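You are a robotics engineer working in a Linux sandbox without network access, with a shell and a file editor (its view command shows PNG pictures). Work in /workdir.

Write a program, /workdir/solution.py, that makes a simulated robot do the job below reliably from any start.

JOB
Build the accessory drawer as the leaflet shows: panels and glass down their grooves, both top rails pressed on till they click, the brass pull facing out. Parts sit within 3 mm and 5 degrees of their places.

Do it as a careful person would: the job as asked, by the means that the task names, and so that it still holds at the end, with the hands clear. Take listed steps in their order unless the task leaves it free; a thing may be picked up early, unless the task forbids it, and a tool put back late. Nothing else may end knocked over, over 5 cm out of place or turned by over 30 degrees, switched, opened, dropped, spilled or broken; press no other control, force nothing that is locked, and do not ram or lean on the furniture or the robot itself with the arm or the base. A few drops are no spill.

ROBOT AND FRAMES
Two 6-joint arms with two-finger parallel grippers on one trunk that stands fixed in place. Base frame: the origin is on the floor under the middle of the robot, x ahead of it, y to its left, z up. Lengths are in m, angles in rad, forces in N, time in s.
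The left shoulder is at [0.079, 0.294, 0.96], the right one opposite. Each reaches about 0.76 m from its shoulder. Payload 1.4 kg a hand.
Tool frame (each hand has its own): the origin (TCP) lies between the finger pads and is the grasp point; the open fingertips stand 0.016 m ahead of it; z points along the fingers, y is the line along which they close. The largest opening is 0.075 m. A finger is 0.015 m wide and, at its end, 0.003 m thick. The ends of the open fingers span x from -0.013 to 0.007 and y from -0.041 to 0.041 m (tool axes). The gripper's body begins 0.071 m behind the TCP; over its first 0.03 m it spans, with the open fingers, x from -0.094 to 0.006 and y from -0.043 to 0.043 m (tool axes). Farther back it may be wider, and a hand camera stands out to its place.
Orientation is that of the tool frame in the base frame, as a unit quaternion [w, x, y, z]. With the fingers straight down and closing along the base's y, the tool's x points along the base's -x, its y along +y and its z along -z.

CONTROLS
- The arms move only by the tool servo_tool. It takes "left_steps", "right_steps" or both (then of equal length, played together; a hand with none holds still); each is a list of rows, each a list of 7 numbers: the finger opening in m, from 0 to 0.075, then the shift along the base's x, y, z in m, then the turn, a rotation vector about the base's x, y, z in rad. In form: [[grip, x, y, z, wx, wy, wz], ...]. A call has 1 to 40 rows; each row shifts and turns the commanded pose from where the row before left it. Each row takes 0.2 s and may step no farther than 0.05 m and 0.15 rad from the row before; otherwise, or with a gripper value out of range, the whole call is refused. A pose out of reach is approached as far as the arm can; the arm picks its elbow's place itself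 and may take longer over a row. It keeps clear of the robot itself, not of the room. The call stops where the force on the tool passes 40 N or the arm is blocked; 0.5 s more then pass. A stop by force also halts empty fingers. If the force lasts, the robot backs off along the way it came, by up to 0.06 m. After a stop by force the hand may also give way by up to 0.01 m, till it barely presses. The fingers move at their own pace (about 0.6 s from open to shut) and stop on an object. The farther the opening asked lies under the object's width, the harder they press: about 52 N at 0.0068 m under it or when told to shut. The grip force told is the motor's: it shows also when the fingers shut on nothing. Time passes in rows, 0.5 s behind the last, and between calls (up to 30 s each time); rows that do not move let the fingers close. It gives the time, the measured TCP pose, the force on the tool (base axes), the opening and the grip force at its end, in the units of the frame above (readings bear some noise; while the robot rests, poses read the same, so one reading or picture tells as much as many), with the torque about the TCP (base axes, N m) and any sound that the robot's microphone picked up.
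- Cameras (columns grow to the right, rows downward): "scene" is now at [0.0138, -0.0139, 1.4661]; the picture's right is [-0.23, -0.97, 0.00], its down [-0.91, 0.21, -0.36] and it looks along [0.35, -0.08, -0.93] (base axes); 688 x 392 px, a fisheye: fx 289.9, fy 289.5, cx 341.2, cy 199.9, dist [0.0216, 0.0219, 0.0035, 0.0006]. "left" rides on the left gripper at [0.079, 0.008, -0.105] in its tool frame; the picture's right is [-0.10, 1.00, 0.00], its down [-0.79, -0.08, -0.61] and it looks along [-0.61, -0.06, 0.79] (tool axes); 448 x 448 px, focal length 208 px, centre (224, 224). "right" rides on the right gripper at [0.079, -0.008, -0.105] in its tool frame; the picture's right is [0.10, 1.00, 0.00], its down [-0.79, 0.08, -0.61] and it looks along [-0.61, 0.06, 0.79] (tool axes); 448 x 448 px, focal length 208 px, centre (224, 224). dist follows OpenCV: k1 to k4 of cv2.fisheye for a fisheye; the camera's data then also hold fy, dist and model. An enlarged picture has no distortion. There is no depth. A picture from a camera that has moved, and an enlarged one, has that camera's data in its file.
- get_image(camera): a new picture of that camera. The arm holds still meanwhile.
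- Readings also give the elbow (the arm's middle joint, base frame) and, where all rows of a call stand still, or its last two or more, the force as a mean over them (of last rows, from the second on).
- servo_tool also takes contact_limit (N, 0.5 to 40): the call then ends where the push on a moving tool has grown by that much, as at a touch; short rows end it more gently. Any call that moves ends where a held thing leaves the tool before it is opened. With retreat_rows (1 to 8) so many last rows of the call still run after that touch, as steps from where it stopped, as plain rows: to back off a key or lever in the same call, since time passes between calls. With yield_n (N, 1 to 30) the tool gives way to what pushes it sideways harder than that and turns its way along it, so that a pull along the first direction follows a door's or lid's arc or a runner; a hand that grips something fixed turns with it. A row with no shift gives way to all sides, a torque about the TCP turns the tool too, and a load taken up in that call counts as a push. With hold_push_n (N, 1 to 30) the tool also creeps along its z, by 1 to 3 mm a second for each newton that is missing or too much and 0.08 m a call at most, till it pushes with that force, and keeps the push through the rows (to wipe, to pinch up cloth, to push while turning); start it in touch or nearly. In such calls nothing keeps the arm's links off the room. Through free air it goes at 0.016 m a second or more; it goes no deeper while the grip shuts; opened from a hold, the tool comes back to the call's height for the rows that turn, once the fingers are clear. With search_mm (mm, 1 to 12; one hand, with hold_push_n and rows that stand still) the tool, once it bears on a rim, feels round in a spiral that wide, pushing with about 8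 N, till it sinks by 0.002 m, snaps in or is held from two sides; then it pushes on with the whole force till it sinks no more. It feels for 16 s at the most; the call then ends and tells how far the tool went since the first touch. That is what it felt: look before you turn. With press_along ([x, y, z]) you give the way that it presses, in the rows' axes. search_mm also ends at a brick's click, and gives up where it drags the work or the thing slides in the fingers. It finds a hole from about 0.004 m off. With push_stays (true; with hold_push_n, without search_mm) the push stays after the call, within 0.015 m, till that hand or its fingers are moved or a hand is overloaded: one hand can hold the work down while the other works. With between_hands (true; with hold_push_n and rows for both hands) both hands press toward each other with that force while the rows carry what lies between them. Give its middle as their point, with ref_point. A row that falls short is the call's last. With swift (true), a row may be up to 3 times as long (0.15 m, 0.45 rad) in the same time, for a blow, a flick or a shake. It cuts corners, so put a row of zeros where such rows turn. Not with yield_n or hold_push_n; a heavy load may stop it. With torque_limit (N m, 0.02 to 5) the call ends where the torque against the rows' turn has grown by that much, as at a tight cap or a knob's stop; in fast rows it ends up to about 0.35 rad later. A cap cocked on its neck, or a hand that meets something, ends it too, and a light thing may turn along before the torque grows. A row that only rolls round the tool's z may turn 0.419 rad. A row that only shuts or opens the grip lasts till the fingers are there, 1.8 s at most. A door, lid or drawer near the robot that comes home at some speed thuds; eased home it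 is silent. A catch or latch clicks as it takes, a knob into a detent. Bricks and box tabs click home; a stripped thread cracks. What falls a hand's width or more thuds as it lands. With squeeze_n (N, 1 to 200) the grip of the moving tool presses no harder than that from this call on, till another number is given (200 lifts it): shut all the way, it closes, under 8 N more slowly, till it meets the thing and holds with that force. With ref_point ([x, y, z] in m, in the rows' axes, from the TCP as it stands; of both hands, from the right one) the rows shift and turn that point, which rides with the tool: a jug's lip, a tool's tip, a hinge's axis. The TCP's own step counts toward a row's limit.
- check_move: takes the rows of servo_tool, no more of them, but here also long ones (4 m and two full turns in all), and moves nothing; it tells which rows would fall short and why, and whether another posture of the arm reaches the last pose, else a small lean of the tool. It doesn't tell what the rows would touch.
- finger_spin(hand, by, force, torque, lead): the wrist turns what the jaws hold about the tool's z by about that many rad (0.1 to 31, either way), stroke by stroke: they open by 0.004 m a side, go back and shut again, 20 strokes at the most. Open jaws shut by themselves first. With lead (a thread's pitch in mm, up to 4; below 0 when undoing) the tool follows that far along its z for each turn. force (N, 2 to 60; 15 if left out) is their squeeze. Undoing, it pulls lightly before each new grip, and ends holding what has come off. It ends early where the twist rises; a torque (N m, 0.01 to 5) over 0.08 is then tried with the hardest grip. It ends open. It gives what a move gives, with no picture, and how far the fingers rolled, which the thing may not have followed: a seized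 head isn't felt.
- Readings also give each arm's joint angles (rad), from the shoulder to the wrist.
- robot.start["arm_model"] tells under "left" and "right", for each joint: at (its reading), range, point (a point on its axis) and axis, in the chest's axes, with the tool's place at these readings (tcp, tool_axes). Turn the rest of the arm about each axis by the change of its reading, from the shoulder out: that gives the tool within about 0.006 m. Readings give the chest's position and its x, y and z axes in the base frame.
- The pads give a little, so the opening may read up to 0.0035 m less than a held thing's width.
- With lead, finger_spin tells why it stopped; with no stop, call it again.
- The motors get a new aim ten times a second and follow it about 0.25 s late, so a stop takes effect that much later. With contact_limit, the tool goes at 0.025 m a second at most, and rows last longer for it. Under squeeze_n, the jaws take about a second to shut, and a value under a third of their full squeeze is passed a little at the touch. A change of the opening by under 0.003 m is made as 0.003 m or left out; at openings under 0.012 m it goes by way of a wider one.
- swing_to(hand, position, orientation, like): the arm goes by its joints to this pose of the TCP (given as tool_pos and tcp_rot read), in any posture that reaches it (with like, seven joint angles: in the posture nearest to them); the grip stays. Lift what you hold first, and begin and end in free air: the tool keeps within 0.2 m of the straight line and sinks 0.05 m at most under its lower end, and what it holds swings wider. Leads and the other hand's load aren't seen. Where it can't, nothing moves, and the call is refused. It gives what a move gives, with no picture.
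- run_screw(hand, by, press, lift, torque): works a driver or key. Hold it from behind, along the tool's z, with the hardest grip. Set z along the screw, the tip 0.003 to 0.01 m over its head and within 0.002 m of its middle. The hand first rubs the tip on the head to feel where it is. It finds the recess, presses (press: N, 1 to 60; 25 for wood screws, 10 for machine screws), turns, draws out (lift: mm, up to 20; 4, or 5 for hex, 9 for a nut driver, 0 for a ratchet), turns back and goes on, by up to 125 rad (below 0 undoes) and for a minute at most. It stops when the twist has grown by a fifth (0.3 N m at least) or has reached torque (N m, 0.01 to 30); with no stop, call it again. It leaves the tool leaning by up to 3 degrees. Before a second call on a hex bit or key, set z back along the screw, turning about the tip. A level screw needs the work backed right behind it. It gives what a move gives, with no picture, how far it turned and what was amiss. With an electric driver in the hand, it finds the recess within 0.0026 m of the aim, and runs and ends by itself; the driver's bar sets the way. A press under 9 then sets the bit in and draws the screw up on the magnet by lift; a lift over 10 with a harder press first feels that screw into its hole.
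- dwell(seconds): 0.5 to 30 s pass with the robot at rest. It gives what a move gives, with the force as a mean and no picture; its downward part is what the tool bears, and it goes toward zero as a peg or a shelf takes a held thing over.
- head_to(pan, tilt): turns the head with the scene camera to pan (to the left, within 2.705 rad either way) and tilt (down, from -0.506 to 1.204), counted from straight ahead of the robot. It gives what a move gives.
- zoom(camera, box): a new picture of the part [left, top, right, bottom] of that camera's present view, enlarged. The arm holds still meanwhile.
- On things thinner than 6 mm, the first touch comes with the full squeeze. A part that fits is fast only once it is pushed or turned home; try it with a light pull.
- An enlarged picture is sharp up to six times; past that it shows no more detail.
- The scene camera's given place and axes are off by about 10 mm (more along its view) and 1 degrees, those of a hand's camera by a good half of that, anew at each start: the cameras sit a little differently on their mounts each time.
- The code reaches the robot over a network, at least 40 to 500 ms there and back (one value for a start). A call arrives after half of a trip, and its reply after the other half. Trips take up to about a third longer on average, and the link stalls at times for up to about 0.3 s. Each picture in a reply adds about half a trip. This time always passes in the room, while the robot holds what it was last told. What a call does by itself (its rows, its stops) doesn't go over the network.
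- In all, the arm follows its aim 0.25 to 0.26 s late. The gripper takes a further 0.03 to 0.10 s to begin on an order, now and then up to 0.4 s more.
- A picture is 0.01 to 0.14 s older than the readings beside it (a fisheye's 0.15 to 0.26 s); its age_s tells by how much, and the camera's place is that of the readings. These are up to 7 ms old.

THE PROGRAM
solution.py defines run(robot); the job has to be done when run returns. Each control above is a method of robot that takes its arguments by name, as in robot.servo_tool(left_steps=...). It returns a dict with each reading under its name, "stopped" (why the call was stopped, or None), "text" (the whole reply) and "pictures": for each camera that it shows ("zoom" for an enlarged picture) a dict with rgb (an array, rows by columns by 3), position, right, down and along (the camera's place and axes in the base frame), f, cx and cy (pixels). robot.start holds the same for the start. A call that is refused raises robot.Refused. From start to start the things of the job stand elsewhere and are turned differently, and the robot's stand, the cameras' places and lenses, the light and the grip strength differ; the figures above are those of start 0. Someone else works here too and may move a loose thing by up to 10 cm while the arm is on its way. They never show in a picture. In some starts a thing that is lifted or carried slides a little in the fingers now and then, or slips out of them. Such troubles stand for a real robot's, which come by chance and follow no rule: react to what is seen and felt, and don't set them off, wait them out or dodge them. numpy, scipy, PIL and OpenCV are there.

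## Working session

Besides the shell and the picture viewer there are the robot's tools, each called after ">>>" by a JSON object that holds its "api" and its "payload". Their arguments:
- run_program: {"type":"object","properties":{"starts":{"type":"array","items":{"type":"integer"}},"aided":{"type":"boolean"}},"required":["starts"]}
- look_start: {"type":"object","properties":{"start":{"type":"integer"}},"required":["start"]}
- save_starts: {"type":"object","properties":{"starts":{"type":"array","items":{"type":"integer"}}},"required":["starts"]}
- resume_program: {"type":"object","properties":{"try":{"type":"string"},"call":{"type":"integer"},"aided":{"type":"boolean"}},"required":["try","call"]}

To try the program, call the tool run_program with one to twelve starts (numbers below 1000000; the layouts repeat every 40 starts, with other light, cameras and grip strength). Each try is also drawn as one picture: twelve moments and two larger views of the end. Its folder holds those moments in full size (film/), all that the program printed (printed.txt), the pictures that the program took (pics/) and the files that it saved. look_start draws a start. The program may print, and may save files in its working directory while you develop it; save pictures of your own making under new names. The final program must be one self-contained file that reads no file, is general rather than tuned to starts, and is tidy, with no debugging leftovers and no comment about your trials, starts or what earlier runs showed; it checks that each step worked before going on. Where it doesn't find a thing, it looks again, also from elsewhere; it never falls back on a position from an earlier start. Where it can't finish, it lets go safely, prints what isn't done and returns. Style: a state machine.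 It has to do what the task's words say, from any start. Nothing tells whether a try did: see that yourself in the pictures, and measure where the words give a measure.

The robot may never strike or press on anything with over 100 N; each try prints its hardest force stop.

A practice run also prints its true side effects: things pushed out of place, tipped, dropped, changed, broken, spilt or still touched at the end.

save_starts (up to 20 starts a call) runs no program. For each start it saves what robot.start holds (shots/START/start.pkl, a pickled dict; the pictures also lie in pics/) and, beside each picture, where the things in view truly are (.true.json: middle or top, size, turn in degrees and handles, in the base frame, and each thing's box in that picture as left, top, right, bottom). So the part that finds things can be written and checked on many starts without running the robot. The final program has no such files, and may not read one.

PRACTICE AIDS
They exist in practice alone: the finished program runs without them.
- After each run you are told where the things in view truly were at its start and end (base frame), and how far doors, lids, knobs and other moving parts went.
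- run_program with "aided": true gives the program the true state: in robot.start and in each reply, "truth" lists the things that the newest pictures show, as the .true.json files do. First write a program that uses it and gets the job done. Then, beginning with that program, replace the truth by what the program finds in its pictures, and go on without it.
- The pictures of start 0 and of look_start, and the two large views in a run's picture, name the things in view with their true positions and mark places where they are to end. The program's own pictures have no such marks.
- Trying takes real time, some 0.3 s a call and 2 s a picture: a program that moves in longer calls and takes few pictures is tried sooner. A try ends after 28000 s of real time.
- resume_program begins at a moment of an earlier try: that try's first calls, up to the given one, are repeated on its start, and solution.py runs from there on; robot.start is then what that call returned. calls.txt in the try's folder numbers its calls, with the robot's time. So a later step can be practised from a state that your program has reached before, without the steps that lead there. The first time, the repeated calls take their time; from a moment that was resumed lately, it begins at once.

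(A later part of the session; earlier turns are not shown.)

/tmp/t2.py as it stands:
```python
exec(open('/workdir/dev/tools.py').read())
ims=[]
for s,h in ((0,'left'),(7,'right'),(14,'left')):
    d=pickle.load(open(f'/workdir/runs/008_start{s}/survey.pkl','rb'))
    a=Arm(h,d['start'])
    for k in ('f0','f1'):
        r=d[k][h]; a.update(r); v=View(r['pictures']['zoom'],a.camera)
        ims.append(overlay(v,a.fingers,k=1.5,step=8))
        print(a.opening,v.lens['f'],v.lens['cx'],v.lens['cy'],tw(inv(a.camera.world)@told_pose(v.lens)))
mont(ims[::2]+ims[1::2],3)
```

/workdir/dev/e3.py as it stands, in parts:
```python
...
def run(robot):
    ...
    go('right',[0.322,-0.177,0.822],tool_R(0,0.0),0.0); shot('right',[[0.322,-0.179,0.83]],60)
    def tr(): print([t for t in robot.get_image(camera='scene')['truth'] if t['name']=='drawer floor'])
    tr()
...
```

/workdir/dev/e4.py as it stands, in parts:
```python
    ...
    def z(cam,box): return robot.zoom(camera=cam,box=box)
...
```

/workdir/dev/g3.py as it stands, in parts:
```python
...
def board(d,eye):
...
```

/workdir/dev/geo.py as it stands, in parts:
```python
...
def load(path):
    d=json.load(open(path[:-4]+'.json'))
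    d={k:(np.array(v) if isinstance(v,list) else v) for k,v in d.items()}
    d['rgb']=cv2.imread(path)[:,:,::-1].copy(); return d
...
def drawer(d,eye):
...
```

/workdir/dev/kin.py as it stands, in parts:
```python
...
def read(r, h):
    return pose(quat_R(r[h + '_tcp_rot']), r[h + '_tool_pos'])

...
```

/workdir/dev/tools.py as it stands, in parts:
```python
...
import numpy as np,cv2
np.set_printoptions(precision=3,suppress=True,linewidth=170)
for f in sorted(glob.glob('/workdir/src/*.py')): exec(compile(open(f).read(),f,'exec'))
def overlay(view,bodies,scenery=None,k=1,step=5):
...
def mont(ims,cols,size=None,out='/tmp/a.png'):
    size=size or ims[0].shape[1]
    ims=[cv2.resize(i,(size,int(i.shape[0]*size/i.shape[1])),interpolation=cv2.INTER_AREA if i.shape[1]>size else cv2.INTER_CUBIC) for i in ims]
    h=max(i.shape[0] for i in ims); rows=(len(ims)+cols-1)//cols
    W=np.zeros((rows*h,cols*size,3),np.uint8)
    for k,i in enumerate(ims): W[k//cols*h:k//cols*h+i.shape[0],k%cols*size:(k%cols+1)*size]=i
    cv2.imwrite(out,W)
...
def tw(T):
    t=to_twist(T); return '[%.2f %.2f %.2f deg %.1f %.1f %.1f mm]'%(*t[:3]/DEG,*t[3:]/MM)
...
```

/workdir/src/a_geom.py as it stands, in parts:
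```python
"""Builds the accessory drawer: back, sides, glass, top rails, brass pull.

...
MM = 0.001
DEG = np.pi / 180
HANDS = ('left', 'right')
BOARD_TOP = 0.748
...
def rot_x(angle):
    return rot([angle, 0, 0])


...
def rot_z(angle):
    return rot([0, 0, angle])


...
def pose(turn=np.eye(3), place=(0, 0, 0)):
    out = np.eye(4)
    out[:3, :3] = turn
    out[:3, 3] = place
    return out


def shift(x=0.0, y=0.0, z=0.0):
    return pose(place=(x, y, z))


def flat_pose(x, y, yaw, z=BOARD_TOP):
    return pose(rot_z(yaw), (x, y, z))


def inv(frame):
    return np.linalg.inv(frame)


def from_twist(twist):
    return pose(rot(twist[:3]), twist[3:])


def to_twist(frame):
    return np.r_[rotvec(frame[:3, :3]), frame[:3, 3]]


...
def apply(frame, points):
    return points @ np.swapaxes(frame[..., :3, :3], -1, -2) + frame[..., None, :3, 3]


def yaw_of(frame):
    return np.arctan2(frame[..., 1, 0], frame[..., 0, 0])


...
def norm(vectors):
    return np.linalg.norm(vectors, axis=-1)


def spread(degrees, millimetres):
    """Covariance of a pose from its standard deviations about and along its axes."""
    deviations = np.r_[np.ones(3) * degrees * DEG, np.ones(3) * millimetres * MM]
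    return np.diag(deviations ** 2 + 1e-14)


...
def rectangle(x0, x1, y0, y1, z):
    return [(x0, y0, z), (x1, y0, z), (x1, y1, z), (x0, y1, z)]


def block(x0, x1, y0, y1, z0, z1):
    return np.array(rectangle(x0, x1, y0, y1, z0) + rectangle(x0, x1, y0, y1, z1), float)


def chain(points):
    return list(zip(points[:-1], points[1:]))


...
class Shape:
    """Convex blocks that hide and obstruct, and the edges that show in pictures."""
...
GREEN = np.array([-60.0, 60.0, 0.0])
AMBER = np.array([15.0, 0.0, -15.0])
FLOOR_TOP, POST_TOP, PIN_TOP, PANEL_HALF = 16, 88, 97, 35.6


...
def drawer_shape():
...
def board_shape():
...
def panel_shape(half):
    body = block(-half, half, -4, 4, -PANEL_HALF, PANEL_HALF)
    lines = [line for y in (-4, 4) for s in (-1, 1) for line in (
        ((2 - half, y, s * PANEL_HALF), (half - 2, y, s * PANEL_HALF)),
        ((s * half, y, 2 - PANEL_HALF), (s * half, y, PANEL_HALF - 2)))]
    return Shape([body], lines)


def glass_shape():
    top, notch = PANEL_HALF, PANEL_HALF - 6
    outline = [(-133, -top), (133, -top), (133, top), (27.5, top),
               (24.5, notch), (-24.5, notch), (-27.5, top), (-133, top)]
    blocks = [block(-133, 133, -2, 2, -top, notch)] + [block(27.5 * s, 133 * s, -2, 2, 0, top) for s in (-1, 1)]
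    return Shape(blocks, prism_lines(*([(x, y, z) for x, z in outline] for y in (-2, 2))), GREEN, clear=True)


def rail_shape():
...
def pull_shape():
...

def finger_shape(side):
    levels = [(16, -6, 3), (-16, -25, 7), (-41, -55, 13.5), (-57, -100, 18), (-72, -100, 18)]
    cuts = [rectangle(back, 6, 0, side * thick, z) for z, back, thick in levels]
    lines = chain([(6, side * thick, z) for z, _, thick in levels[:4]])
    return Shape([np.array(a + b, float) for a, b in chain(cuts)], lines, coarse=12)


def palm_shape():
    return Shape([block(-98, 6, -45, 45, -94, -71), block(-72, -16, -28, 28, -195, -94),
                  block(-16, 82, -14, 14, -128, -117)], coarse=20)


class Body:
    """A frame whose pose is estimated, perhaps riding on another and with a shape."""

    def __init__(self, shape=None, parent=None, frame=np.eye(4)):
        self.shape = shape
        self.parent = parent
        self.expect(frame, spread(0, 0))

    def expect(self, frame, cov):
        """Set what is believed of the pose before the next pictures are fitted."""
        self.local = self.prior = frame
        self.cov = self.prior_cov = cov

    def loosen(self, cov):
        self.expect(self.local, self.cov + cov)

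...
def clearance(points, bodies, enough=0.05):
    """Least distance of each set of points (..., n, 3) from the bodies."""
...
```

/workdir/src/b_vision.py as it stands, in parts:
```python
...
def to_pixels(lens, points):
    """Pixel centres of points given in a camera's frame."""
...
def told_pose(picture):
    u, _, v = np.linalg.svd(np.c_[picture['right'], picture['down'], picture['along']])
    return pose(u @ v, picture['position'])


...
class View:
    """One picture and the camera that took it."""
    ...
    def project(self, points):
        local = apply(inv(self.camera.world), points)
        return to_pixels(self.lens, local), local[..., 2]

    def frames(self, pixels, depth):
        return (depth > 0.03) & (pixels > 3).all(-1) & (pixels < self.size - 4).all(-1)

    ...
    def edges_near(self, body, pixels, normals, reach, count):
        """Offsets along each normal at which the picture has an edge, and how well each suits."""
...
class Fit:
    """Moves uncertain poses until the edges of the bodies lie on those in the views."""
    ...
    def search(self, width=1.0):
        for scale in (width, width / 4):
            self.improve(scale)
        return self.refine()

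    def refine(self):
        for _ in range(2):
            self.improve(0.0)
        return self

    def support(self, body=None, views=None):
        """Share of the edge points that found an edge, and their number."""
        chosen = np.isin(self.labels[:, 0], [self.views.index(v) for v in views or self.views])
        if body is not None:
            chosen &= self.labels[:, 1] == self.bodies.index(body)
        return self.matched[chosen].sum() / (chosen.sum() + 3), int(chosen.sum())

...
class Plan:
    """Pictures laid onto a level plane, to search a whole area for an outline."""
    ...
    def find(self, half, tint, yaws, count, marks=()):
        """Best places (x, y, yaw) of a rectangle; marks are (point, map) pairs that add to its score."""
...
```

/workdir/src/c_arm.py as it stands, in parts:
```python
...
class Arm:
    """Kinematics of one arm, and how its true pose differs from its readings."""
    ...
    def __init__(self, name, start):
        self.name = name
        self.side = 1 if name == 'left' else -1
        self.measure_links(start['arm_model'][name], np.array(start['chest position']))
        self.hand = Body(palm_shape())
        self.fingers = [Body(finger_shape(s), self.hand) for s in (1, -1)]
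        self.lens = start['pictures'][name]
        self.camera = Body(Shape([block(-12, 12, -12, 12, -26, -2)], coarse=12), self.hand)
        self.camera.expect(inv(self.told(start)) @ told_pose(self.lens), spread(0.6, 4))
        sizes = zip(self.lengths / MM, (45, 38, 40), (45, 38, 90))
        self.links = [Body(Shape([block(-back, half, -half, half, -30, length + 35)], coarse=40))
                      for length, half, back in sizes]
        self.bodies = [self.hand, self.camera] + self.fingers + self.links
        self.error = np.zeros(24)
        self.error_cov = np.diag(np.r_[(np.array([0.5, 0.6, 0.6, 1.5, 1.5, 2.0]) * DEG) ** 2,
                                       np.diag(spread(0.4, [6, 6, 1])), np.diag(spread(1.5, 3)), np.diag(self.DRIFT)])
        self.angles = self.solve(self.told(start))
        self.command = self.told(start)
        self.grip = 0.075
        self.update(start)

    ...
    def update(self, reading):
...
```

View /tmp/a.png

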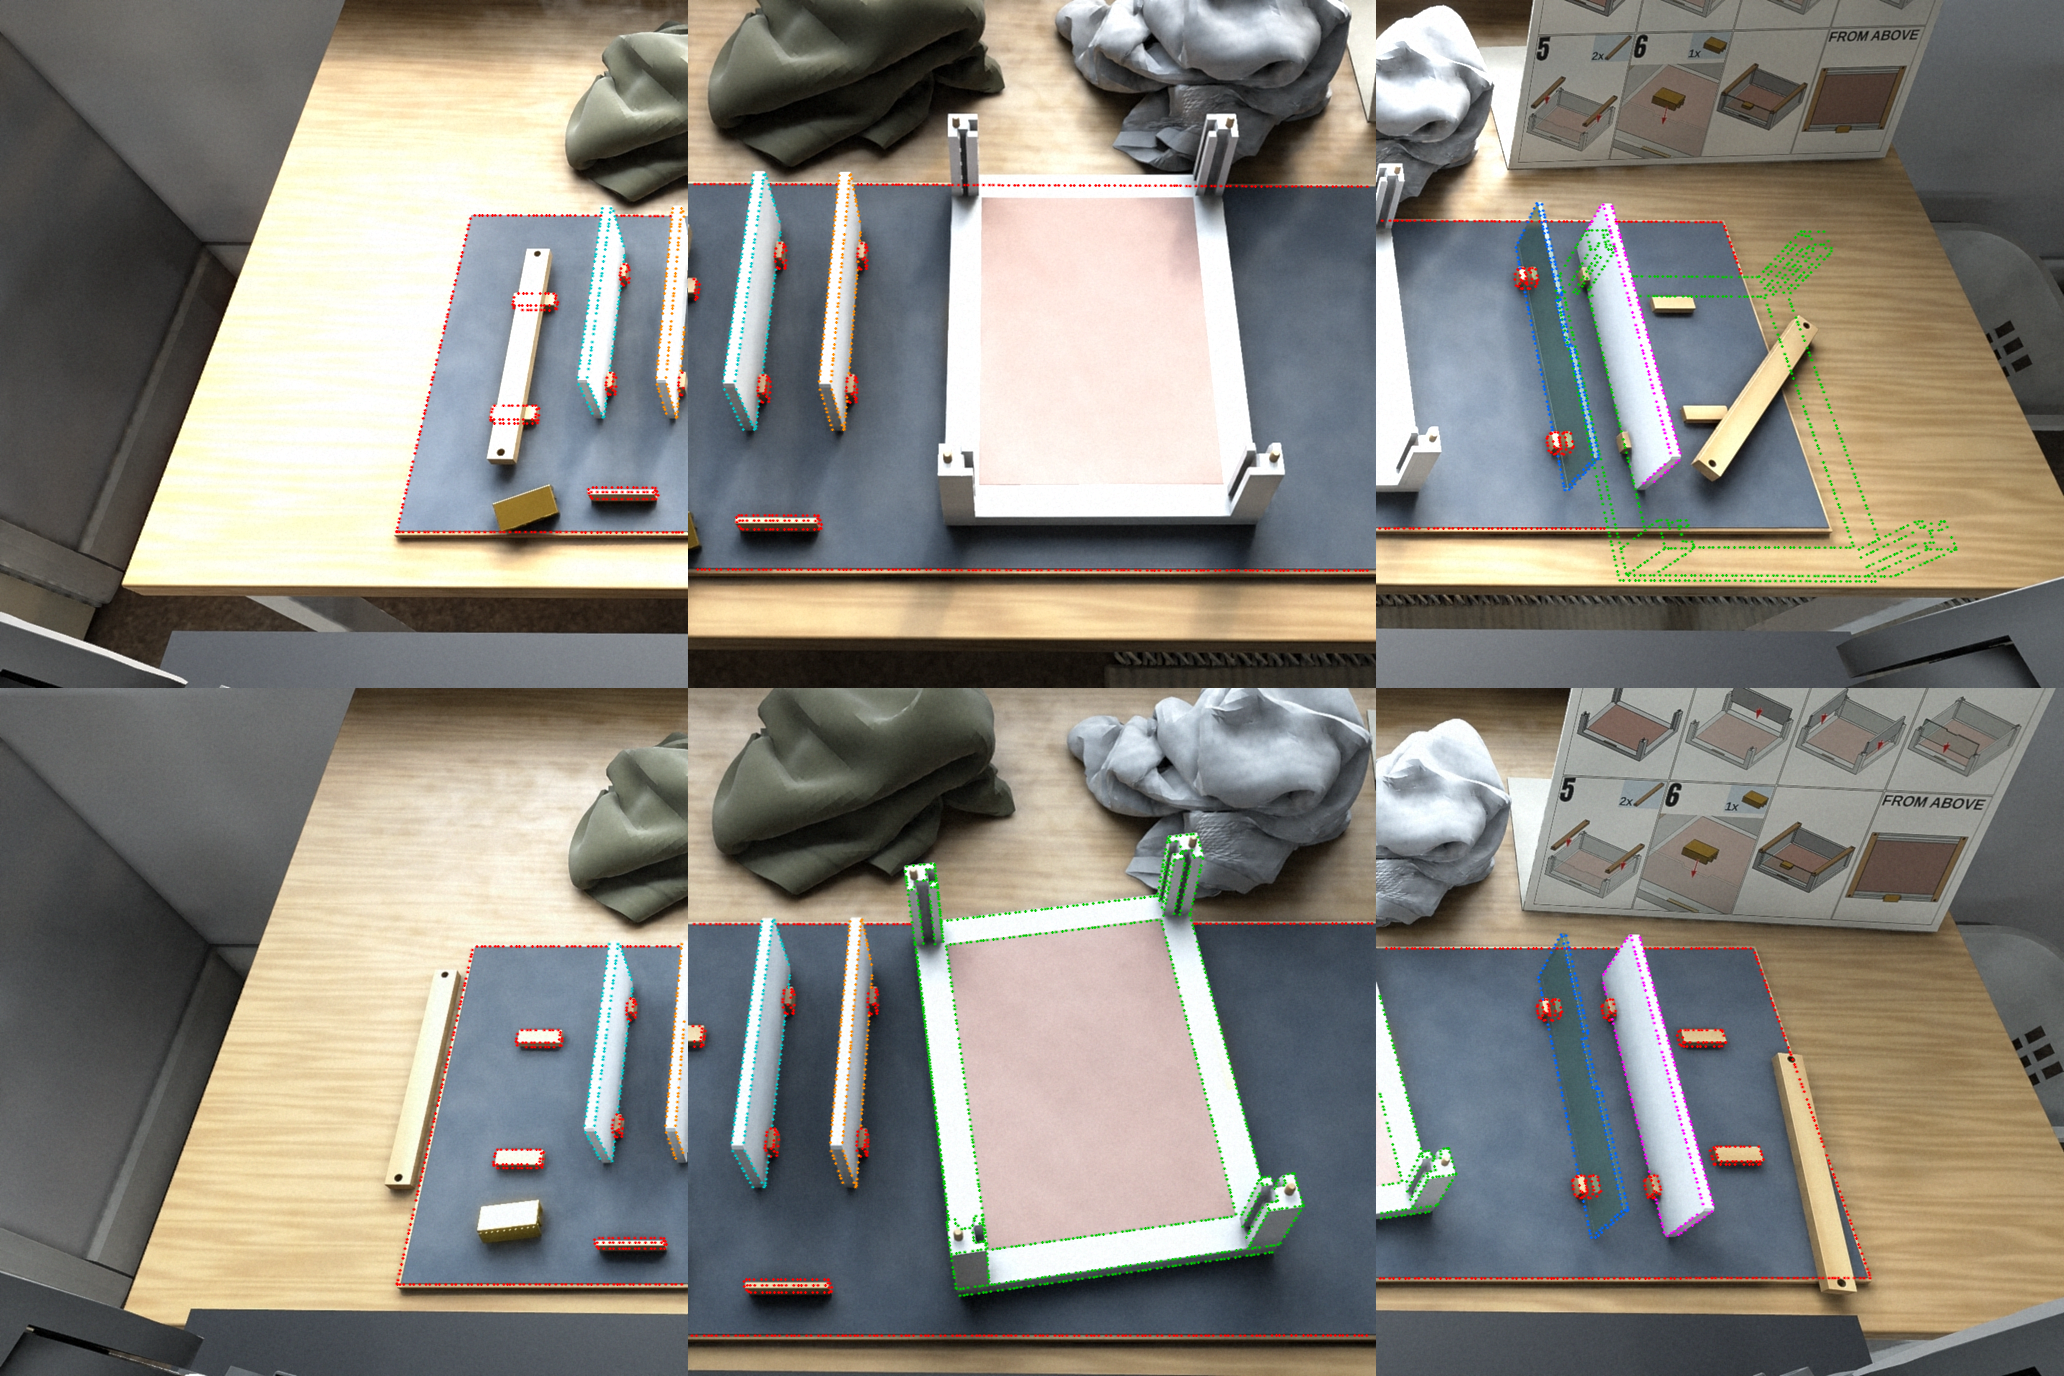

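```bash
cd /workdir && rm -f /tmp/a.png && sed -i 's/^np.set_printoptions/if os.path.exists("\/tmp\/a.png"): os.remove("\/tmp\/a.png")\nnp.set_printoptions/' dev/tools.py && sed -i "s/a.update(r);/a.update(d['start'] if k=='f0' else d['park']);/" /tmp/t2.py && echo "print(r.keys(),r['text'],d['wide'].keys())" >> /tmp/t2.py && python3 /tmp/t2.py
```

```text
0.0751 405.0 222.1 183.1 [0.00 0.01 0.00 deg -0.1 0.1 0.1 mm]
0.0401 548.0 221.4 195.0 [0.08 0.05 0.07 deg 0.6 -0.2 -0.6 mm]
0.0749 405.0 222.1 183.1 [0.02 -0.02 -0.00 deg 0.0 -0.0 0.0 mm]
0.0401 548.0 221.4 195.0 [0.04 -0.08 0.05 deg -1.1 0.5 0.2 mm]
0.075 405.0 222.1 183.1 [0.00 0.01 0.00 deg 0.0 -0.0 0.0 mm]
0.04 548.0 221.4 195.0 [-0.01 0.00 -0.11 deg 0.7 -0.0 -0.3 mm]
dict_keys(['stopped', 'text', '2.64 times; it has an f, cx and cy of its own', 'truth', 'pictures']) 2.64 times; it has an f, cx and cy of its own dict_keys(['stopped', 'text', 'taken', 'truth', 'pictures'])
```

View /tmp/a.png

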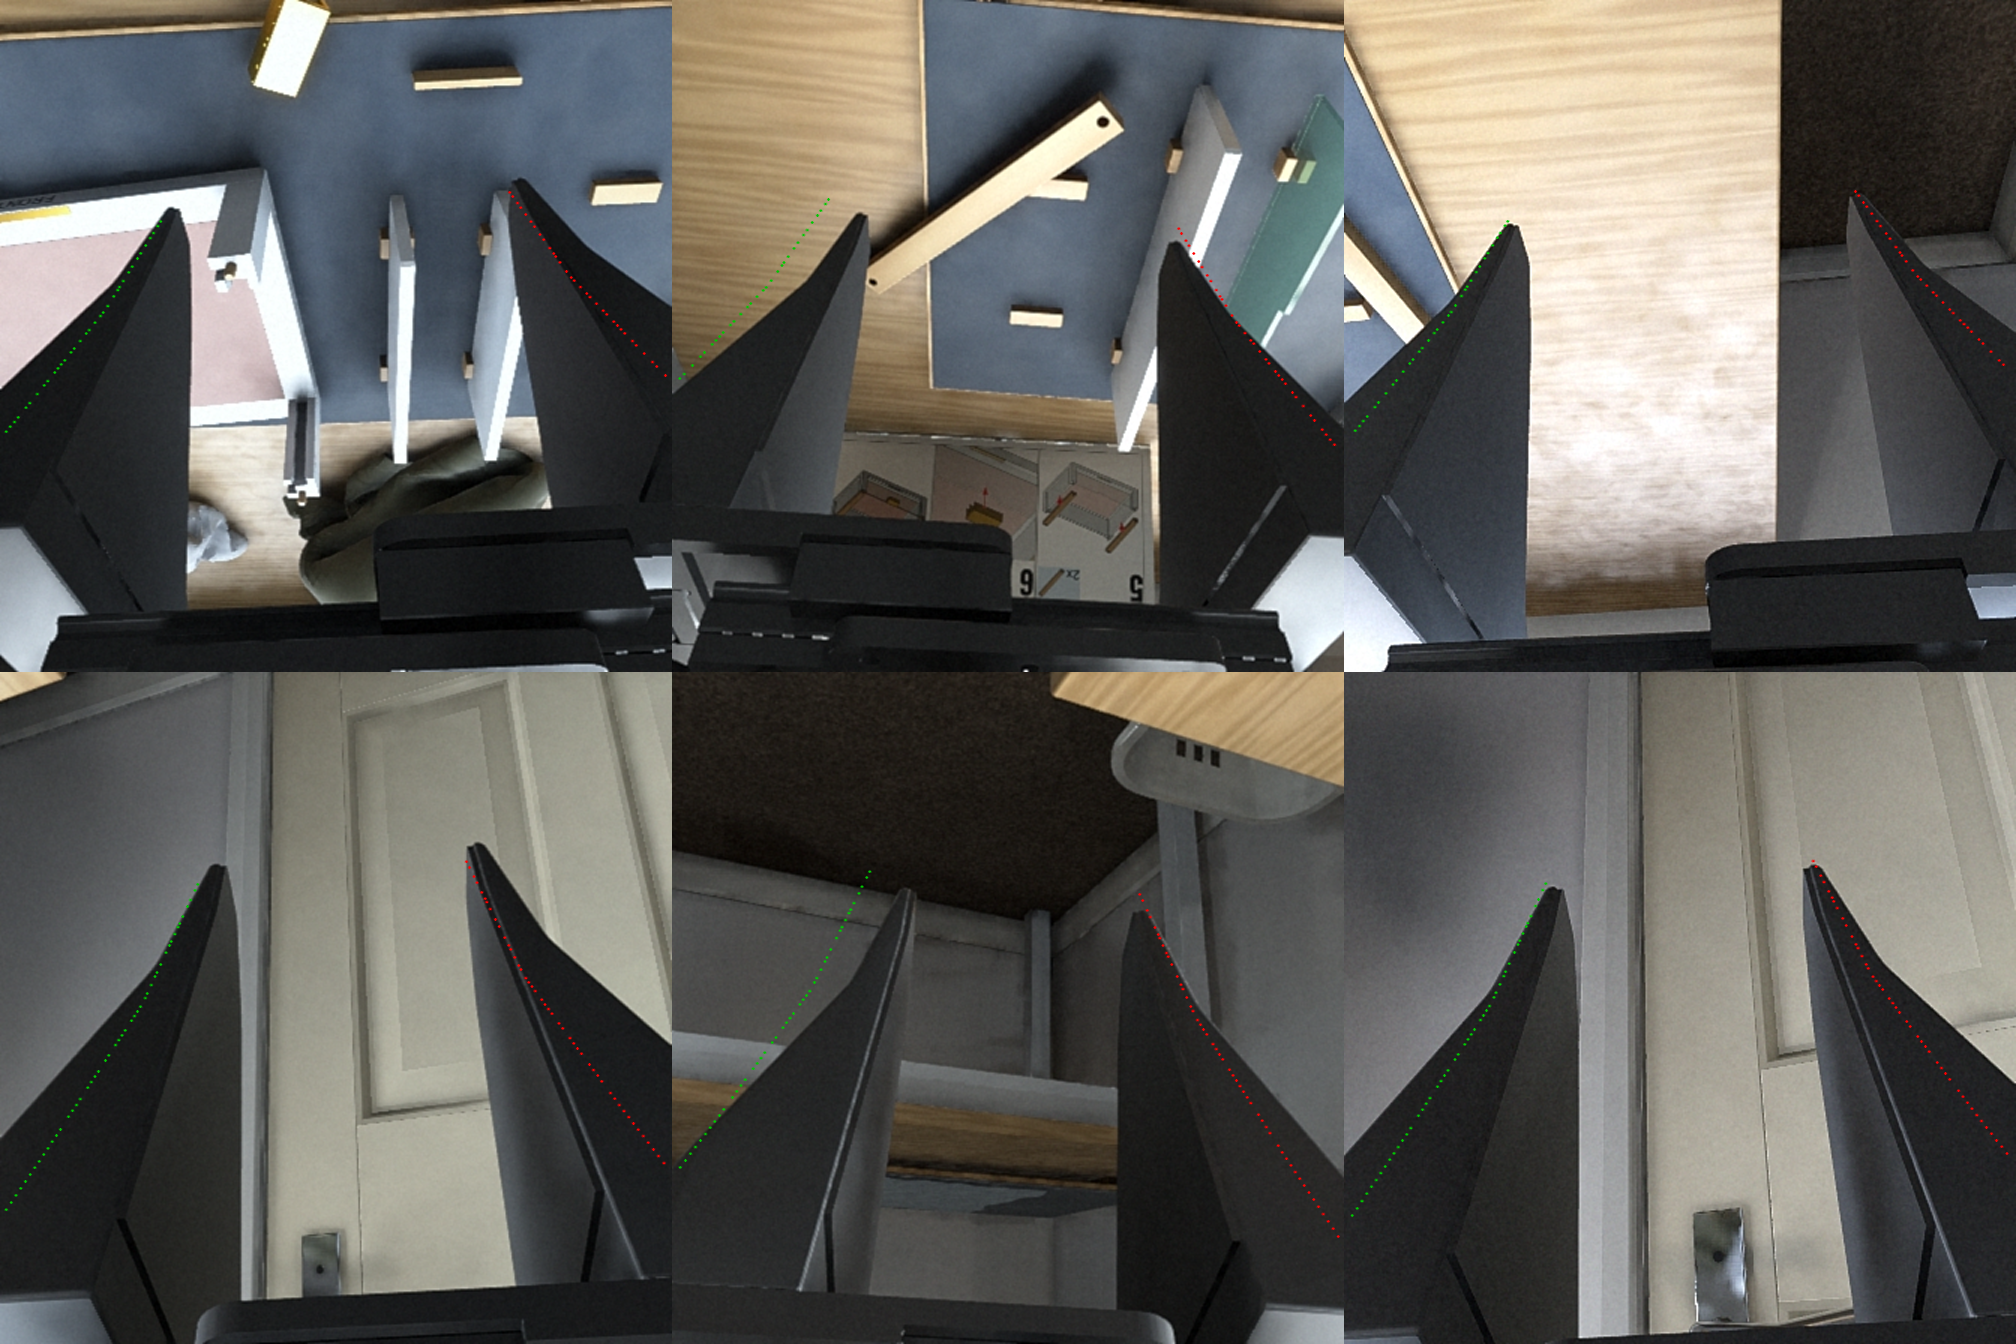

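```bash
cd /workdir && cat > dev/fing.py <<'E'
exec(open('/workdir/dev/tools.py').read())
from scipy.optimize import least_squares
p0=np.array([2.5,7,-16,20, -6,-12,5,-52, 0.0, 15.5]); ps=np.array([1,3,4,6, 3,4,4,6, .3, 1])
def lines(p,s):
    return chain([(6,s*p[3],-50),(6,s*p[1],p[2]),(6,s*p[0],p[9]),(6,s*p[8],p[9]),(p[4],s*p[8],16),(p[5],s*p[8],p[6]),(p[7],s*p[8],-41)])
def shape(p,s):
    return Shape([block(0,1,s*30,s*31,-150,-149)],lines(p,s),-15*np.ones(3))
data=[]
for s in (0,7,14,38):
    d=pickle.load(open(f'/workdir/runs/008_start{s}/survey.pkl','rb'))
    for h in HANDS:
        a=Arm(h,d['start']); a.hand.local=np.eye(4); vs=[]
        for k in ('f0','f1'):
            v=View(d[k][h]['pictures']['zoom'],a.camera); v.op={'f0':.075,'f1':.04}[k]; vs.append(v)
        data.append((a,vs))
def pts(p,s,n=14):
    L=np.array(lines(p,s),float)*MM; t=(np.arange(n)+.5)/n
    t=np.array([t,t,.3+.4*t,t,t,t])
    return (L[:,0,None]+(L[:,1]-L[:,0])[:,None]*t[...,None]).reshape(-1,3), np.repeat(L[:,1]-L[:,0],n,0)
p=p0.copy()
for it in range(8):
    C=[]
    for i,(a,vs) in enumerate(data):
        if it in(0,2,4):
            a.camera.local=a.camera.prior
            v=vs[1]; fs=[Body(shape(p,s),None,shift(y=s*v.op/2)) for s in (1,-1)]
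            F=Fit([v],fs,[a.camera],[]).search()
        for v in vs:
            for s in (1,-1):
                P,T=pts(p,s); P=P+[0,s*v.op/2,0]; px,dep=v.project(P); al=v.project(P+T*.01)[0]-px; al/=norm(al)[:,None]; n=al[:,::-1]*[-1,1]
                b=Body(Shape([block(0,1,0,1,0,1)]))
                o,w=v.edges_near(b,px,n,np.full(len(px),[25,12,10,6,5,3,3,3][it]),1); ok=(w[:,0]>.6)&v.frames(px,dep)
                C.append((i,v,s,ok,(px+o*n)[ok],n[ok]))
    def res(x):
        q=x[:len(p0)]; out=[(q-p0)/ps*.5]
        for i,(a,vs) in enumerate(data):
            t=x[len(p0)+6*i:][:6]; a.camera.local=a.camera.prior@from_twist(t*np.sqrt(np.diag(a.camera.prior_cov))); out.append(t*.5)
        PP={s:pts(q,s)[0] for s in (1,-1)}
        for i,v,s,ok,tg,n in C:
            r=((v.project(PP[s][ok]+[0,s*v.op/2,0])[0]-tg)*n).sum(1); c=[6,3,2,1.5,1,1,1,1][it]
            out.append(np.sign(r)*c*np.sqrt(np.log1p((r/c)**2))*.5)
        return np.concatenate(out)
    x=np.r_[p,np.concatenate([to_twist(inv(a.camera.prior)@a.camera.local)/np.sqrt(np.diag(a.camera.prior_cov)) for a,_ in data])]
    r=least_squares(res,x,max_nfev=15); res(r.x); p=r.x[:len(p0)]; print(it,p.round(2),np.median(abs(r.fun[60:]))*2,len(r.fun))
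ims=[]
for a,vs in data:
    print(tw(inv(a.camera.prior)@a.camera.local))
for a,vs in data[:4]:
    for v in vs: ims.append(overlay(v,[Body(shape(p,s),None,shift(y=s*v.op/2)) for s in (1,-1)],step=9))
mont(ims,4)
E
python3 dev/fing.py
```

```text
0 [  2.69   7.04 -13.64  20.75  -5.92  -8.63  14.98 -47.92   0.36  18.11] 1.051359487357031 2164
1 [  2.45   7.01 -13.49  21.21  -2.91 -10.06  11.55 -47.51   0.23  15.67] 0.566551780415607 2183
2 [  2.73   7.44 -11.7   22.84  -2.2   -9.64  12.28 -46.26   0.15  15.96] 0.37172805036793044 2122
3 [  2.7    7.43 -11.88  22.98  -3.88 -10.56  10.83 -46.23   0.1   15.49] 0.2741752057818867 2226
4 [  2.6    7.41 -11.44  23.4   -4.55 -12.35   8.88 -45.94   0.05  15.49] 0.21143695332873427 2118
5 [  2.6    7.39 -11.28  23.46  -4.74 -13.7    6.81 -45.97   0.02  15.65] 0.17836747632442518 2260
6 [  2.64   7.45 -11.29  23.5   -4.82 -15.04   5.1  -45.48   0.03  15.75] 0.16960412464995797 2293
7 [  2.65   7.45 -11.27  23.51  -4.86 -15.98   3.98 -44.95   0.03  15.76] 0.1642323964574949 2291
[0.31 0.32 -0.08 deg -3.2 3.2 4.7 mm]
[-0.19 0.09 -0.12 deg -4.2 -0.8 0.0 mm]
[0.33 0.01 -0.01 deg 1.7 -0.1 9.4 mm]
[0.34 -0.03 -0.44 deg -3.4 -1.5 -9.8 mm]
[0.68 0.04 0.03 deg -0.7 0.3 4.8 mm]
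[0.16 0.50 -0.31 deg -3.3 5.9 -0.5 mm]
[0.17 -0.09 0.26 deg 3.1 -2.8 -1.8 mm]
[0.04 -0.22 -0.61 deg -0.3 5.1 10.6 mm]
```

View /tmp/a.png

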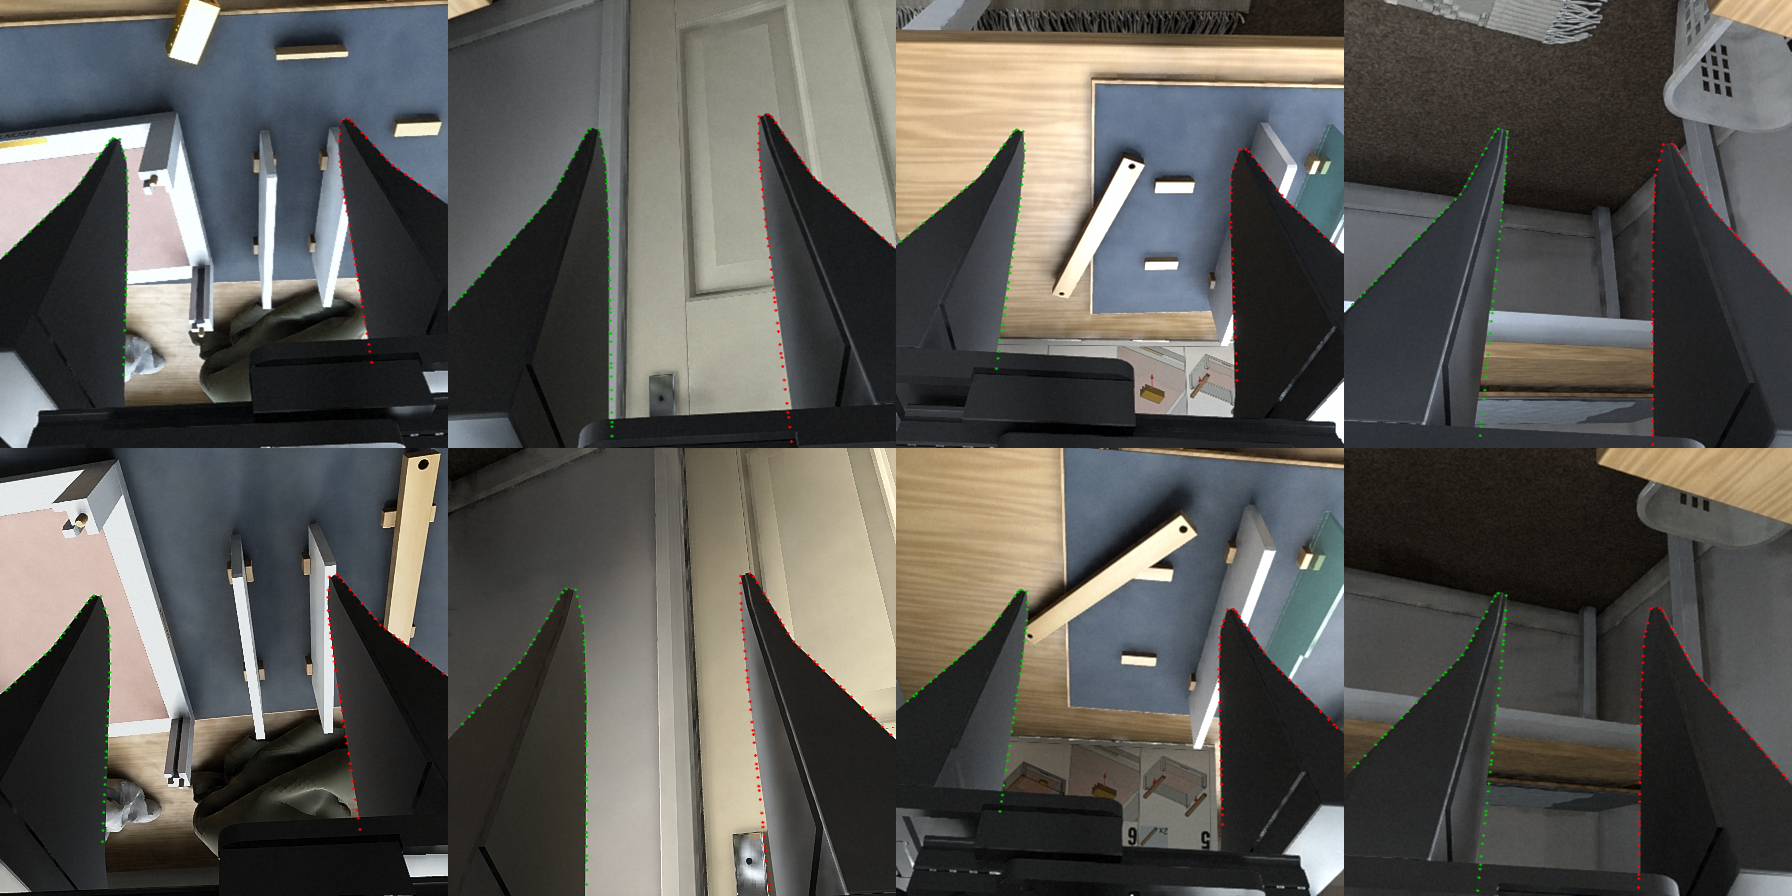

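```bash
cd /workdir && python3 - <<'E'
import re
s=open('src/a_geom.py').read()
a=s.index('def finger_shape'); b=s.index('class Body')
s=s[:a]+'''def finger_shape(side):
    levels = [(15.8, -5, 2.6), (4, -16, 4.7), (-11.3, -25.8, 7.45), (-41, -45, 19.8), (-55, -100, 25), (-70, -100, 25)]
    cuts = [rectangle(back, 6, 0, side * thick, z) for z, back, thick in levels]
    outline = [(6, side * thick, z) for z, _, thick in levels[3::-1]] + [(6, 0, 15.8)]
    outline += [(back, 0, z) for z, back, _ in levels[:4]]
    return Shape([np.array(a + b, float) for a, b in chain(cuts)], chain(outline), DARK, coarse=12)


def palm_shape():
    return Shape([block(-98, 6, -48, 48, -94, -67), block(-72, -16, -28, 28, -195, -94),
                  block(-16, 82, -14, 14, -128, -117)], coarse=20)


'''+s[b:]
s=s.replace('''AMBER = np.array([15.0, 0.0, -15.0])
''','''AMBER = np.array([15.0, 0.0, -15.0])
DARK = np.array([-15.0, -15.0, -15.0])
''')
open('src/a_geom.py','w').write(s)
s=open('src/c_arm.py').read()
s=s.replace("spread(0.6, 4))","spread(0.5, [4, 4, 8]))").replace("spread(0.4, [6, 6, 1])","spread([0.2, 0.2, 0.8], [7, 7, 1.5])")
open('src/c_arm.py','w').write(s)
E
cat > src/d_world.py <<'E'
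# ---------------------------------------------------------------- what is known of the scene

def spot(x, y, z, yaw=0):
    return pose(rot_z(yaw * DEG), np.array([x, y, z]) * MM)


HALF_TURN = spot(0, 0, 0, 180)


class Part(Body):
    """A loose part: where it may stand at first, and where in the drawer it belongs."""

    def __init__(self, name, kind, shape, seats, rack=None):
        super().__init__(shape)
        self.name, self.kind, self.seats, self.rack = name, kind, seats, rack
        self.width = 2 * shape.half[1]
        self.found = False
        self.seat = None
        self.done = False


def drawer_parts():
    """The parts in the leaflet's order."""
    level = FLOOR_TOP + PANEL_HALF
    sides = [spot(x, 0, level, 90) for x in (139, -139)]
    rails = [spot(x, 0, POST_TOP + 6, 90) for x in (139, -139)]
    return [Part('back panel', 'panel', panel_shape(133), [spot(0, 99, level)], spot(280, 0, PANEL_HALF, 90)),
            Part('first side panel', 'panel', panel_shape(93), sides, spot(-215, 30, PANEL_HALF, 90)),
            Part('second side panel', 'panel', panel_shape(93), sides, spot(-280, 30, PANEL_HALF, 90)),
            Part('glass pane', 'panel', glass_shape(), [spot(0, -99, level)], spot(215, 0, PANEL_HALF, 90)),
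            Part('first top rail', 'rail', rail_shape(), rails),
            Part('second top rail', 'rail', rail_shape(), rails),
            Part('brass pull', 'pull', pull_shape(), [spot(0, -105.9, level + PANEL_HALF - 11.4)])]


class World:
    """Takes pictures, and keeps the poses of the hands and of all things up to date."""
    AREA = ((0.16, 0.8), (-0.8, 0.65))
    DOUBT = {'panel': spread([2, 0, 1.5], [6, 4, 0]), 'rail': spread([14, 3, 2], [5, 5, 5]),
             'pull': spread([10, 4, 6], [4, 4, 4])}

    def __init__(self, robot):
        self.robot = robot
        self.arms = [Arm(name, robot.start) for name in HANDS]
        self.head = Body()
        self.board = Body(board_shape())
        self.drawer = Body(drawer_shape())
        self.parts = drawer_parts()

    @property
    def things(self):
        return [self.board, self.drawer] + [part for part in self.parts if part.found]

    @property
    def scenery(self):
        return self.things + [body for arm in self.arms for body in arm.bodies]

    def zoom(self, name, box):
        return self.robot.zoom(camera=name, box=[int(v) for v in box])['pictures']['zoom']

    def close_view(self, points, arm=None):
        """An enlarged picture of these points, from the head or from a hand."""
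        name, camera = (arm.name, arm.camera) if arm else ('scene', self.head)
        lens = self.robot.start['pictures'][name]
        size = np.array(lens['rgb'].shape[1::-1])
        pixels = np.clip(to_pixels(lens, apply(inv(camera.world), points)), 0, size)
        low, high = pixels.min(0), pixels.max(0)
        half = int(np.clip((high - low).max() / 2 + (25 if arm else 6), 40, size.min() / 2))
        middle = np.clip((low + high) // 2, half, size - half)
        return View(self.zoom(name, np.r_[middle - half, middle + half]), camera)

    def hand_view(self, arm):
        return View(self.robot.get_image(camera=arm.name)['pictures'][arm.name], arm.camera)

    def overview(self):
        return [View(self.zoom('scene', (x, 100, x + 175, 275)), self.head) for x in (130, 260, 390)]

    def fit(self, views, bodies, unknowns):
        return Fit(views, bodies, unknowns, self.scenery)

    def best_pose(self, body, frames, doubt, views):
        """Fit the body from each of these poses and keep the best; returns the supports, best first."""
        results = []
        for frame in frames:
            body.expect(frame, doubt)
            results.append((self.fit(views, [body], [body]).search().support()[0], body.local, body.cov))
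        results.sort(key=lambda result: -result[0])
        if results:
            body.expect(*results[0][1:])
        return [result[0] for result in results] or [0.0]

    def calibrate_hand(self, arm):
        """Find how the hand's camera sits on its mount, from the outline of the fingers."""
        view = View(self.zoom(arm.name, (110, 130, 340, 360)), arm.camera)
        if Fit([view], arm.fingers, [arm.camera], [arm.hand]).search().support()[0] < 0.7:
            arm.camera.expect(arm.camera.prior, arm.camera.prior_cov)
            return False
        arm.camera.loosen(spread(0.02, 0.1))
        return True

    def find_board(self, views):
        """The board lies level, so it also tells how the head camera sits."""
        plan = Plan(views, BOARD_TOP, self.AREA, 6 * MM)
        for place in plan.find((437.5, 167.5), -AMBER, np.arange(-110, -69) * DEG, 3):
            self.head.local = self.head.prior
            self.board.expect(flat_pose(*place), spread([0, 0, 2], [20, 20, 0]))
            if Fit(views, [self.board], [self.head, self.board], []).search().support()[0] > 0.45:
                return True
        return False

    def find_drawer(self, views):
        yaw = yaw_of(self.drawer.world)
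        plan = Plan(views, BOARD_TOP + 0.01, self.AREA, 5 * MM)
        frames = [flat_pose(*place) for place in plan.find((150, 110), -DARK, yaw + np.arange(-90, 90, 2) * DEG, 4)]
        return self.best_pose(self.drawer, frames, spread([0, 0, 3], [9, 9, 0]), views)[0] > 0.5

    def tell_front(self):
        """The glass has the narrower grooves."""
        frame = self.drawer.world
        views = [self.close_view(apply(frame, block(x - 15, x + 15, y - 15, y + 15, 0, PIN_TOP) * MM))
                 for x in (-139, 139) for y in (-99, 99)]
        best, other = self.best_pose(self.drawer, [frame, frame @ HALF_TURN], spread([0, 0, 0.2], [0.5, 0.5, 0]), views)
        return best - other > 0.02

    def guesses(self, part, views):
        """Poses in which the part might rest, the likeliest first."""
        half = part.shape.half
        step = 2 * MM / half[0]
        plan = Plan(views, BOARD_TOP + 2 * half[2], self.AREA, 2.5 * MM)
        tint = -DARK if part.shape.tint is None else part.shape.tint
        others = [thing for thing in self.things if thing is not part]
        frames = [flat_pose(*place, BOARD_TOP + half[2])
                  for place in plan.find(half[:2] / MM, tint, np.arange(0, np.pi, step), 24)]
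        core = np.outer(np.linspace(-0.5, 0.5, 5), [half[0], 0, 0]) + [0, 0, 4 * MM]
        frames = [f for f in frames if clearance(apply(f, core), others) > 0][:8]
        if part.kind == 'pull':
            return [f @ turn @ pose(rot_x(16 * DEG)) for f in frames for turn in (np.eye(4), HALF_TURN)]
        return frames

    def find_part(self, part, views):
        """Search the rack, then the whole work area."""
        part.parent, part.found = None, False
        doubt = self.DOUBT[part.kind]
        if part.rack is not None:
            part.found = self.best_pose(part, [self.board.world @ part.rack], doubt, views)[0] > 0.6
        if not part.found:
            part.found = self.best_pose(part, self.guesses(part, views), doubt, views)[0] > 0.55
        return part.found

    def turned_round(self, part):
        """The pose in which the pull looks most alike with its lip on the other side."""
        return part.local @ HALF_TURN

    def survey(self):
        """Find everything; returns the names of what was not found."""
        views = self.overview()
        self.head.expect(told_pose(views[0].lens), spread(1, [8, 8, 14]))
        if not self.find_board(views):
            return ['work board']
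        if not self.find_drawer(views):
            return ['drawer floor']
        for part in self.parts[:4]:
            self.find_part(part, views)
        for thing in self.things[1:]:
            thing.loosen(spread([0, 0, 0.5], [4, 4, 0]))
        self.fit(views, self.things, [self.head] + self.things).refine()
        for part in self.parts[4:]:
            self.find_part(part, views)
        missing = [part.name for part in self.parts if not part.found]
        return missing if self.tell_front() else missing + ["the drawer's front"]


E
cat > dev/rec.py <<'E'
import pickle as _pk, time as _tm
class Recorder:
    def __init__(s,robot):
        s._r=robot; s.start=robot.start; s.Refused=robot.Refused; s.n=0; s.f=open('log.pkl','wb'); s.truth={}; s.t=0
        s._put('start',{},robot.start)
    def _put(s,name,args,r):
        r=dict(r); r['pictures']={c:{k:v for k,v in p.items() if k!='rgb'} for c,p in r.get('pictures',{}).items()}
        s.t=r.get('time_s',s.t)
        _pk.dump((s.n,name,args,r),s.f); s.f.flush()
    def __getattr__(s,name):
        def call(**a):
            s.n+=1
            try: r=getattr(s._r,name)(**a)
            except s.Refused as e:
                s._put(name,a,{'refused':str(e)}); raise
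            s._put(name,a,r); return r
        return call
def show(T):
    e=Rotation.from_matrix(T[:3,:3]).as_euler('ZYX',degrees=True)
    return '(%.1f %.1f %.1f | y%.1f p%.1f r%.1f)'%(*T[:3,3]*1000,*e)
def tw(T):
    t=to_twist(T); return '[%.2f %.2f %.2f deg %.1f %.1f %.1f mm]'%(*t[:3]/DEG,*t[3:]/MM)
def sd(c):
    t=np.sqrt(np.diag(c)); return '<%.2f %.2f %.2f deg %.2f %.2f %.2f mm>'%(*t[:3]/DEG,*t[3:]/MM)
_logf=None
def log(*a):
    global _logf
    if _logf is None: _logf=open('dbg.txt','w')
    print(*a,file=_logf,flush=True)
np.set_printoptions(precision=2,suppress=True,linewidth=170)
E
cat >> dev/tools.py <<'E'
def load_log(d):
    out=[]; f=open(d+'/log.pkl','rb')
    while True:
        try: out.append(pickle.load(f))
        except EOFError: return out
class EndOfLog(BaseException): pass
class Replay:
    class Refused(Exception): pass
    def __init__(s,d):
        s.d=d; s.log=load_log(d); s.n=0; s.t=0; s.start=s.get(0)
    def get(s,n):
        r=dict(s.log[n][3]); s.t=r.get('time_s',s.t)
        if 'refused' in r: raise s.Refused(r['refused'])
        r['pictures']={c:dict(p,rgb=cv2.imread('%s/pics/%03d_%s.png'%(s.d,n,c))[...,::-1]) for c,p in r['pictures'].items()}
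        return r
    def __getattr__(s,name):
        def call(**a):
            s.n+=1
            if s.n>=len(s.log) or s.log[s.n][1]!=name: raise EndOfLog((s.n,name))
            return s.get(s.n)
        return call
def true_things(s):
    T={}
    for c in ('scene','left','right'):
        for t in json.load(open(f'/workdir/shots/{s%40}/pics/000_{c}.true.json'))['things']:
            if 'size' in t: T[(t['name'],tuple(t['centre']))]=t
    return list(T.values())
log=print
E
cat > /tmp/t3.py <<'E'
exec(open('/workdir/dev/tools.py').read())
ims=[]
bp=World.best_pose
def best_pose(self,body,frames,doubt,views):
    t=time.time(); r=bp(self,body,frames,doubt,views); print('  ',getattr(body,'name','drawer'),np.round(r[:6],2),show(body.world),round(time.time()-t,1)); return r
World.best_pose=best_pose
for s in (0,7,14,38):
    d=pickle.load(open(f'/workdir/runs/008_start{s}/survey.pkl','rb'))
    class R: start=d['start']
    w=World(R)
    for a in w.arms: a.update(d['park'])
    views=[View(z['pictures']['zoom'],w.head) for z in d['zooms']]
    w.overview=lambda:views; w.close_view=lambda p:View(views[1].lens,w.head)
    t=time.time(); print(s,w.survey(),time.time()-t)
    print([ (v['name'][:5],v['centre'],v['yaw'],v['tilt']) for v in true_things(s) if v['name'][:2] in('dr','to','br')])
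    if s in (0,14): ims+=[overlay(v,w.things[6:],w.scenery) for v in views]
mont(ims,3,560)
E
python3 /tmp/t3.py | grep -v 'pane'
```

```text
   drawer [0.86 0.86 0.42 0.32] (559.5 6.7 748.0 | y-85.1 p0.0 r0.0) 0.3
   first top rail [0.95 0.94 0.93 0.8  0.67 0.5 ] (528.7 -428.4 753.3 | y158.8 p0.2 r1.1) 0.3
   second top rail [0.94 0.93 0.8  0.67 0.5  0.49] (555.0 -287.1 753.7 | y179.6 p-0.2 r0.1) 0.3
   brass pull [0.47 0.46 0.43 0.41 0.36 0.35] (452.8 358.2 757.6 | y88.8 p0.1 r22.1) 0.5
   drawer [0.93 0.91] (559.6 6.7 748.0 | y-85.1 p-0.0 r0.0) 0.2
0 ['brass pull', "the drawer's front"] 3.8585524559020996
[('drawe', [0.565, 0.002, 0.796], -85.0, 0), ('brass', [0.368, 0.165, 0.756], 153.0, 16), ('top r', [0.587, 0.441, 0.754], -157.0, 0), ('top r', [0.532, -0.431, 0.754], 68.0, 0)]
   drawer [0.71 0.35 0.3  0.29] (458.8 -64.7 748.0 | y0.5 p-0.0 r-0.0) 0.2
   first top rail [0.74 0.69 0.65 0.64 0.58 0.55] (402.2 -497.8 753.2 | y137.7 p-1.3 r-11.4) 0.4
   second top rail [0.69 0.65 0.64 0.58 0.55 0.54] (514.3 130.1 752.5 | y0.2 p0.1 r-2.0) 0.4
   brass pull [0.83 0.74 0.66 0.65 0.61 0.59] (447.5 197.1 756.9 | y0.1 p-0.0 r16.4) 0.5
   drawer [0.89 0.83] (458.8 -64.4 748.0 | y-179.5 p0.0 r0.0) 0.2
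7 [] 3.8162145614624023
[('drawe', [0.455, -0.059, 0.796], -179.0, 0), ('brass', [0.288, 0.243, 0.756], -69.0, 16), ('top r', [0.438, 0.27, 0.762], -90.0, 0), ('top r', [0.401, -0.491, 0.758], 47.0, 7)]
   drawer [0.93 0.4  0.4  0.35] (462.3 -220.1 748.0 | y-77.3 p-0.0 r0.0) 0.3
   first top rail [0.81 0.79 0.71 0.67 0.67 0.63] (505.3 207.8 754.8 | y13.4 p1.2 r6.0) 0.3
   second top rail [0.67 0.67 0.63 0.58 0.55 0.55] (319.2 -583.0 753.4 | y4.2 p0.0 r-0.2) 0.4
   brass pull [0.54 0.5  0.38 0.35 0.35 0.34] (295.0 93.5 756.5 | y-175.0 p-1.0 r10.1) 0.5
   drawer [0.94 0.92] (462.1 -220.1 748.0 | y-77.3 p-0.0 r0.0) 0.2
14 ['brass pull', "the drawer's front"] 3.8410608768463135
[('drawe', [0.468, -0.217, 0.796], -77.0, 0), ('brass', [0.299, 0.096, 0.756], -175.0, 16), ('top r', [0.501, 0.209, 0.754], -76.0, 0), ('top r', [0.355, -0.58, 0.759], -85.0, 35)]
   drawer [0.87 0.4  0.33 0.24] (410.8 -47.7 748.0 | y8.2 p-0.0 r-0.0) 0.3
   first top rail [0.87 0.84 0.83 0.79 0.79 0.78] (207.4 199.8 753.6 | y89.1 p2.0 r-13.0) 0.5
   second top rail [0.87 0.66 0.58 0.56 0.55 0.55] (208.7 309.8 752.6 | y89.6 p-0.7 r-13.0) 0.4
   brass pull [0.63 0.62 0.62 0.61 0.6  0.52] (204.7 -197.1 758.3 | y-90.0 p0.2 r15.1) 0.6
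   drawer [0.9  0.84] (410.8 -47.7 748.0 | y8.2 p-0.0 r-0.0) 0.3
38 [] 4.29926061630249
[('drawe', [0.403, -0.041, 0.796], 9.0, 0), ('brass', [0.26, 0.261, 0.756], 98.0, 16), ('top r', [0.402, 0.368, 0.746], -89.0, 0)]
```

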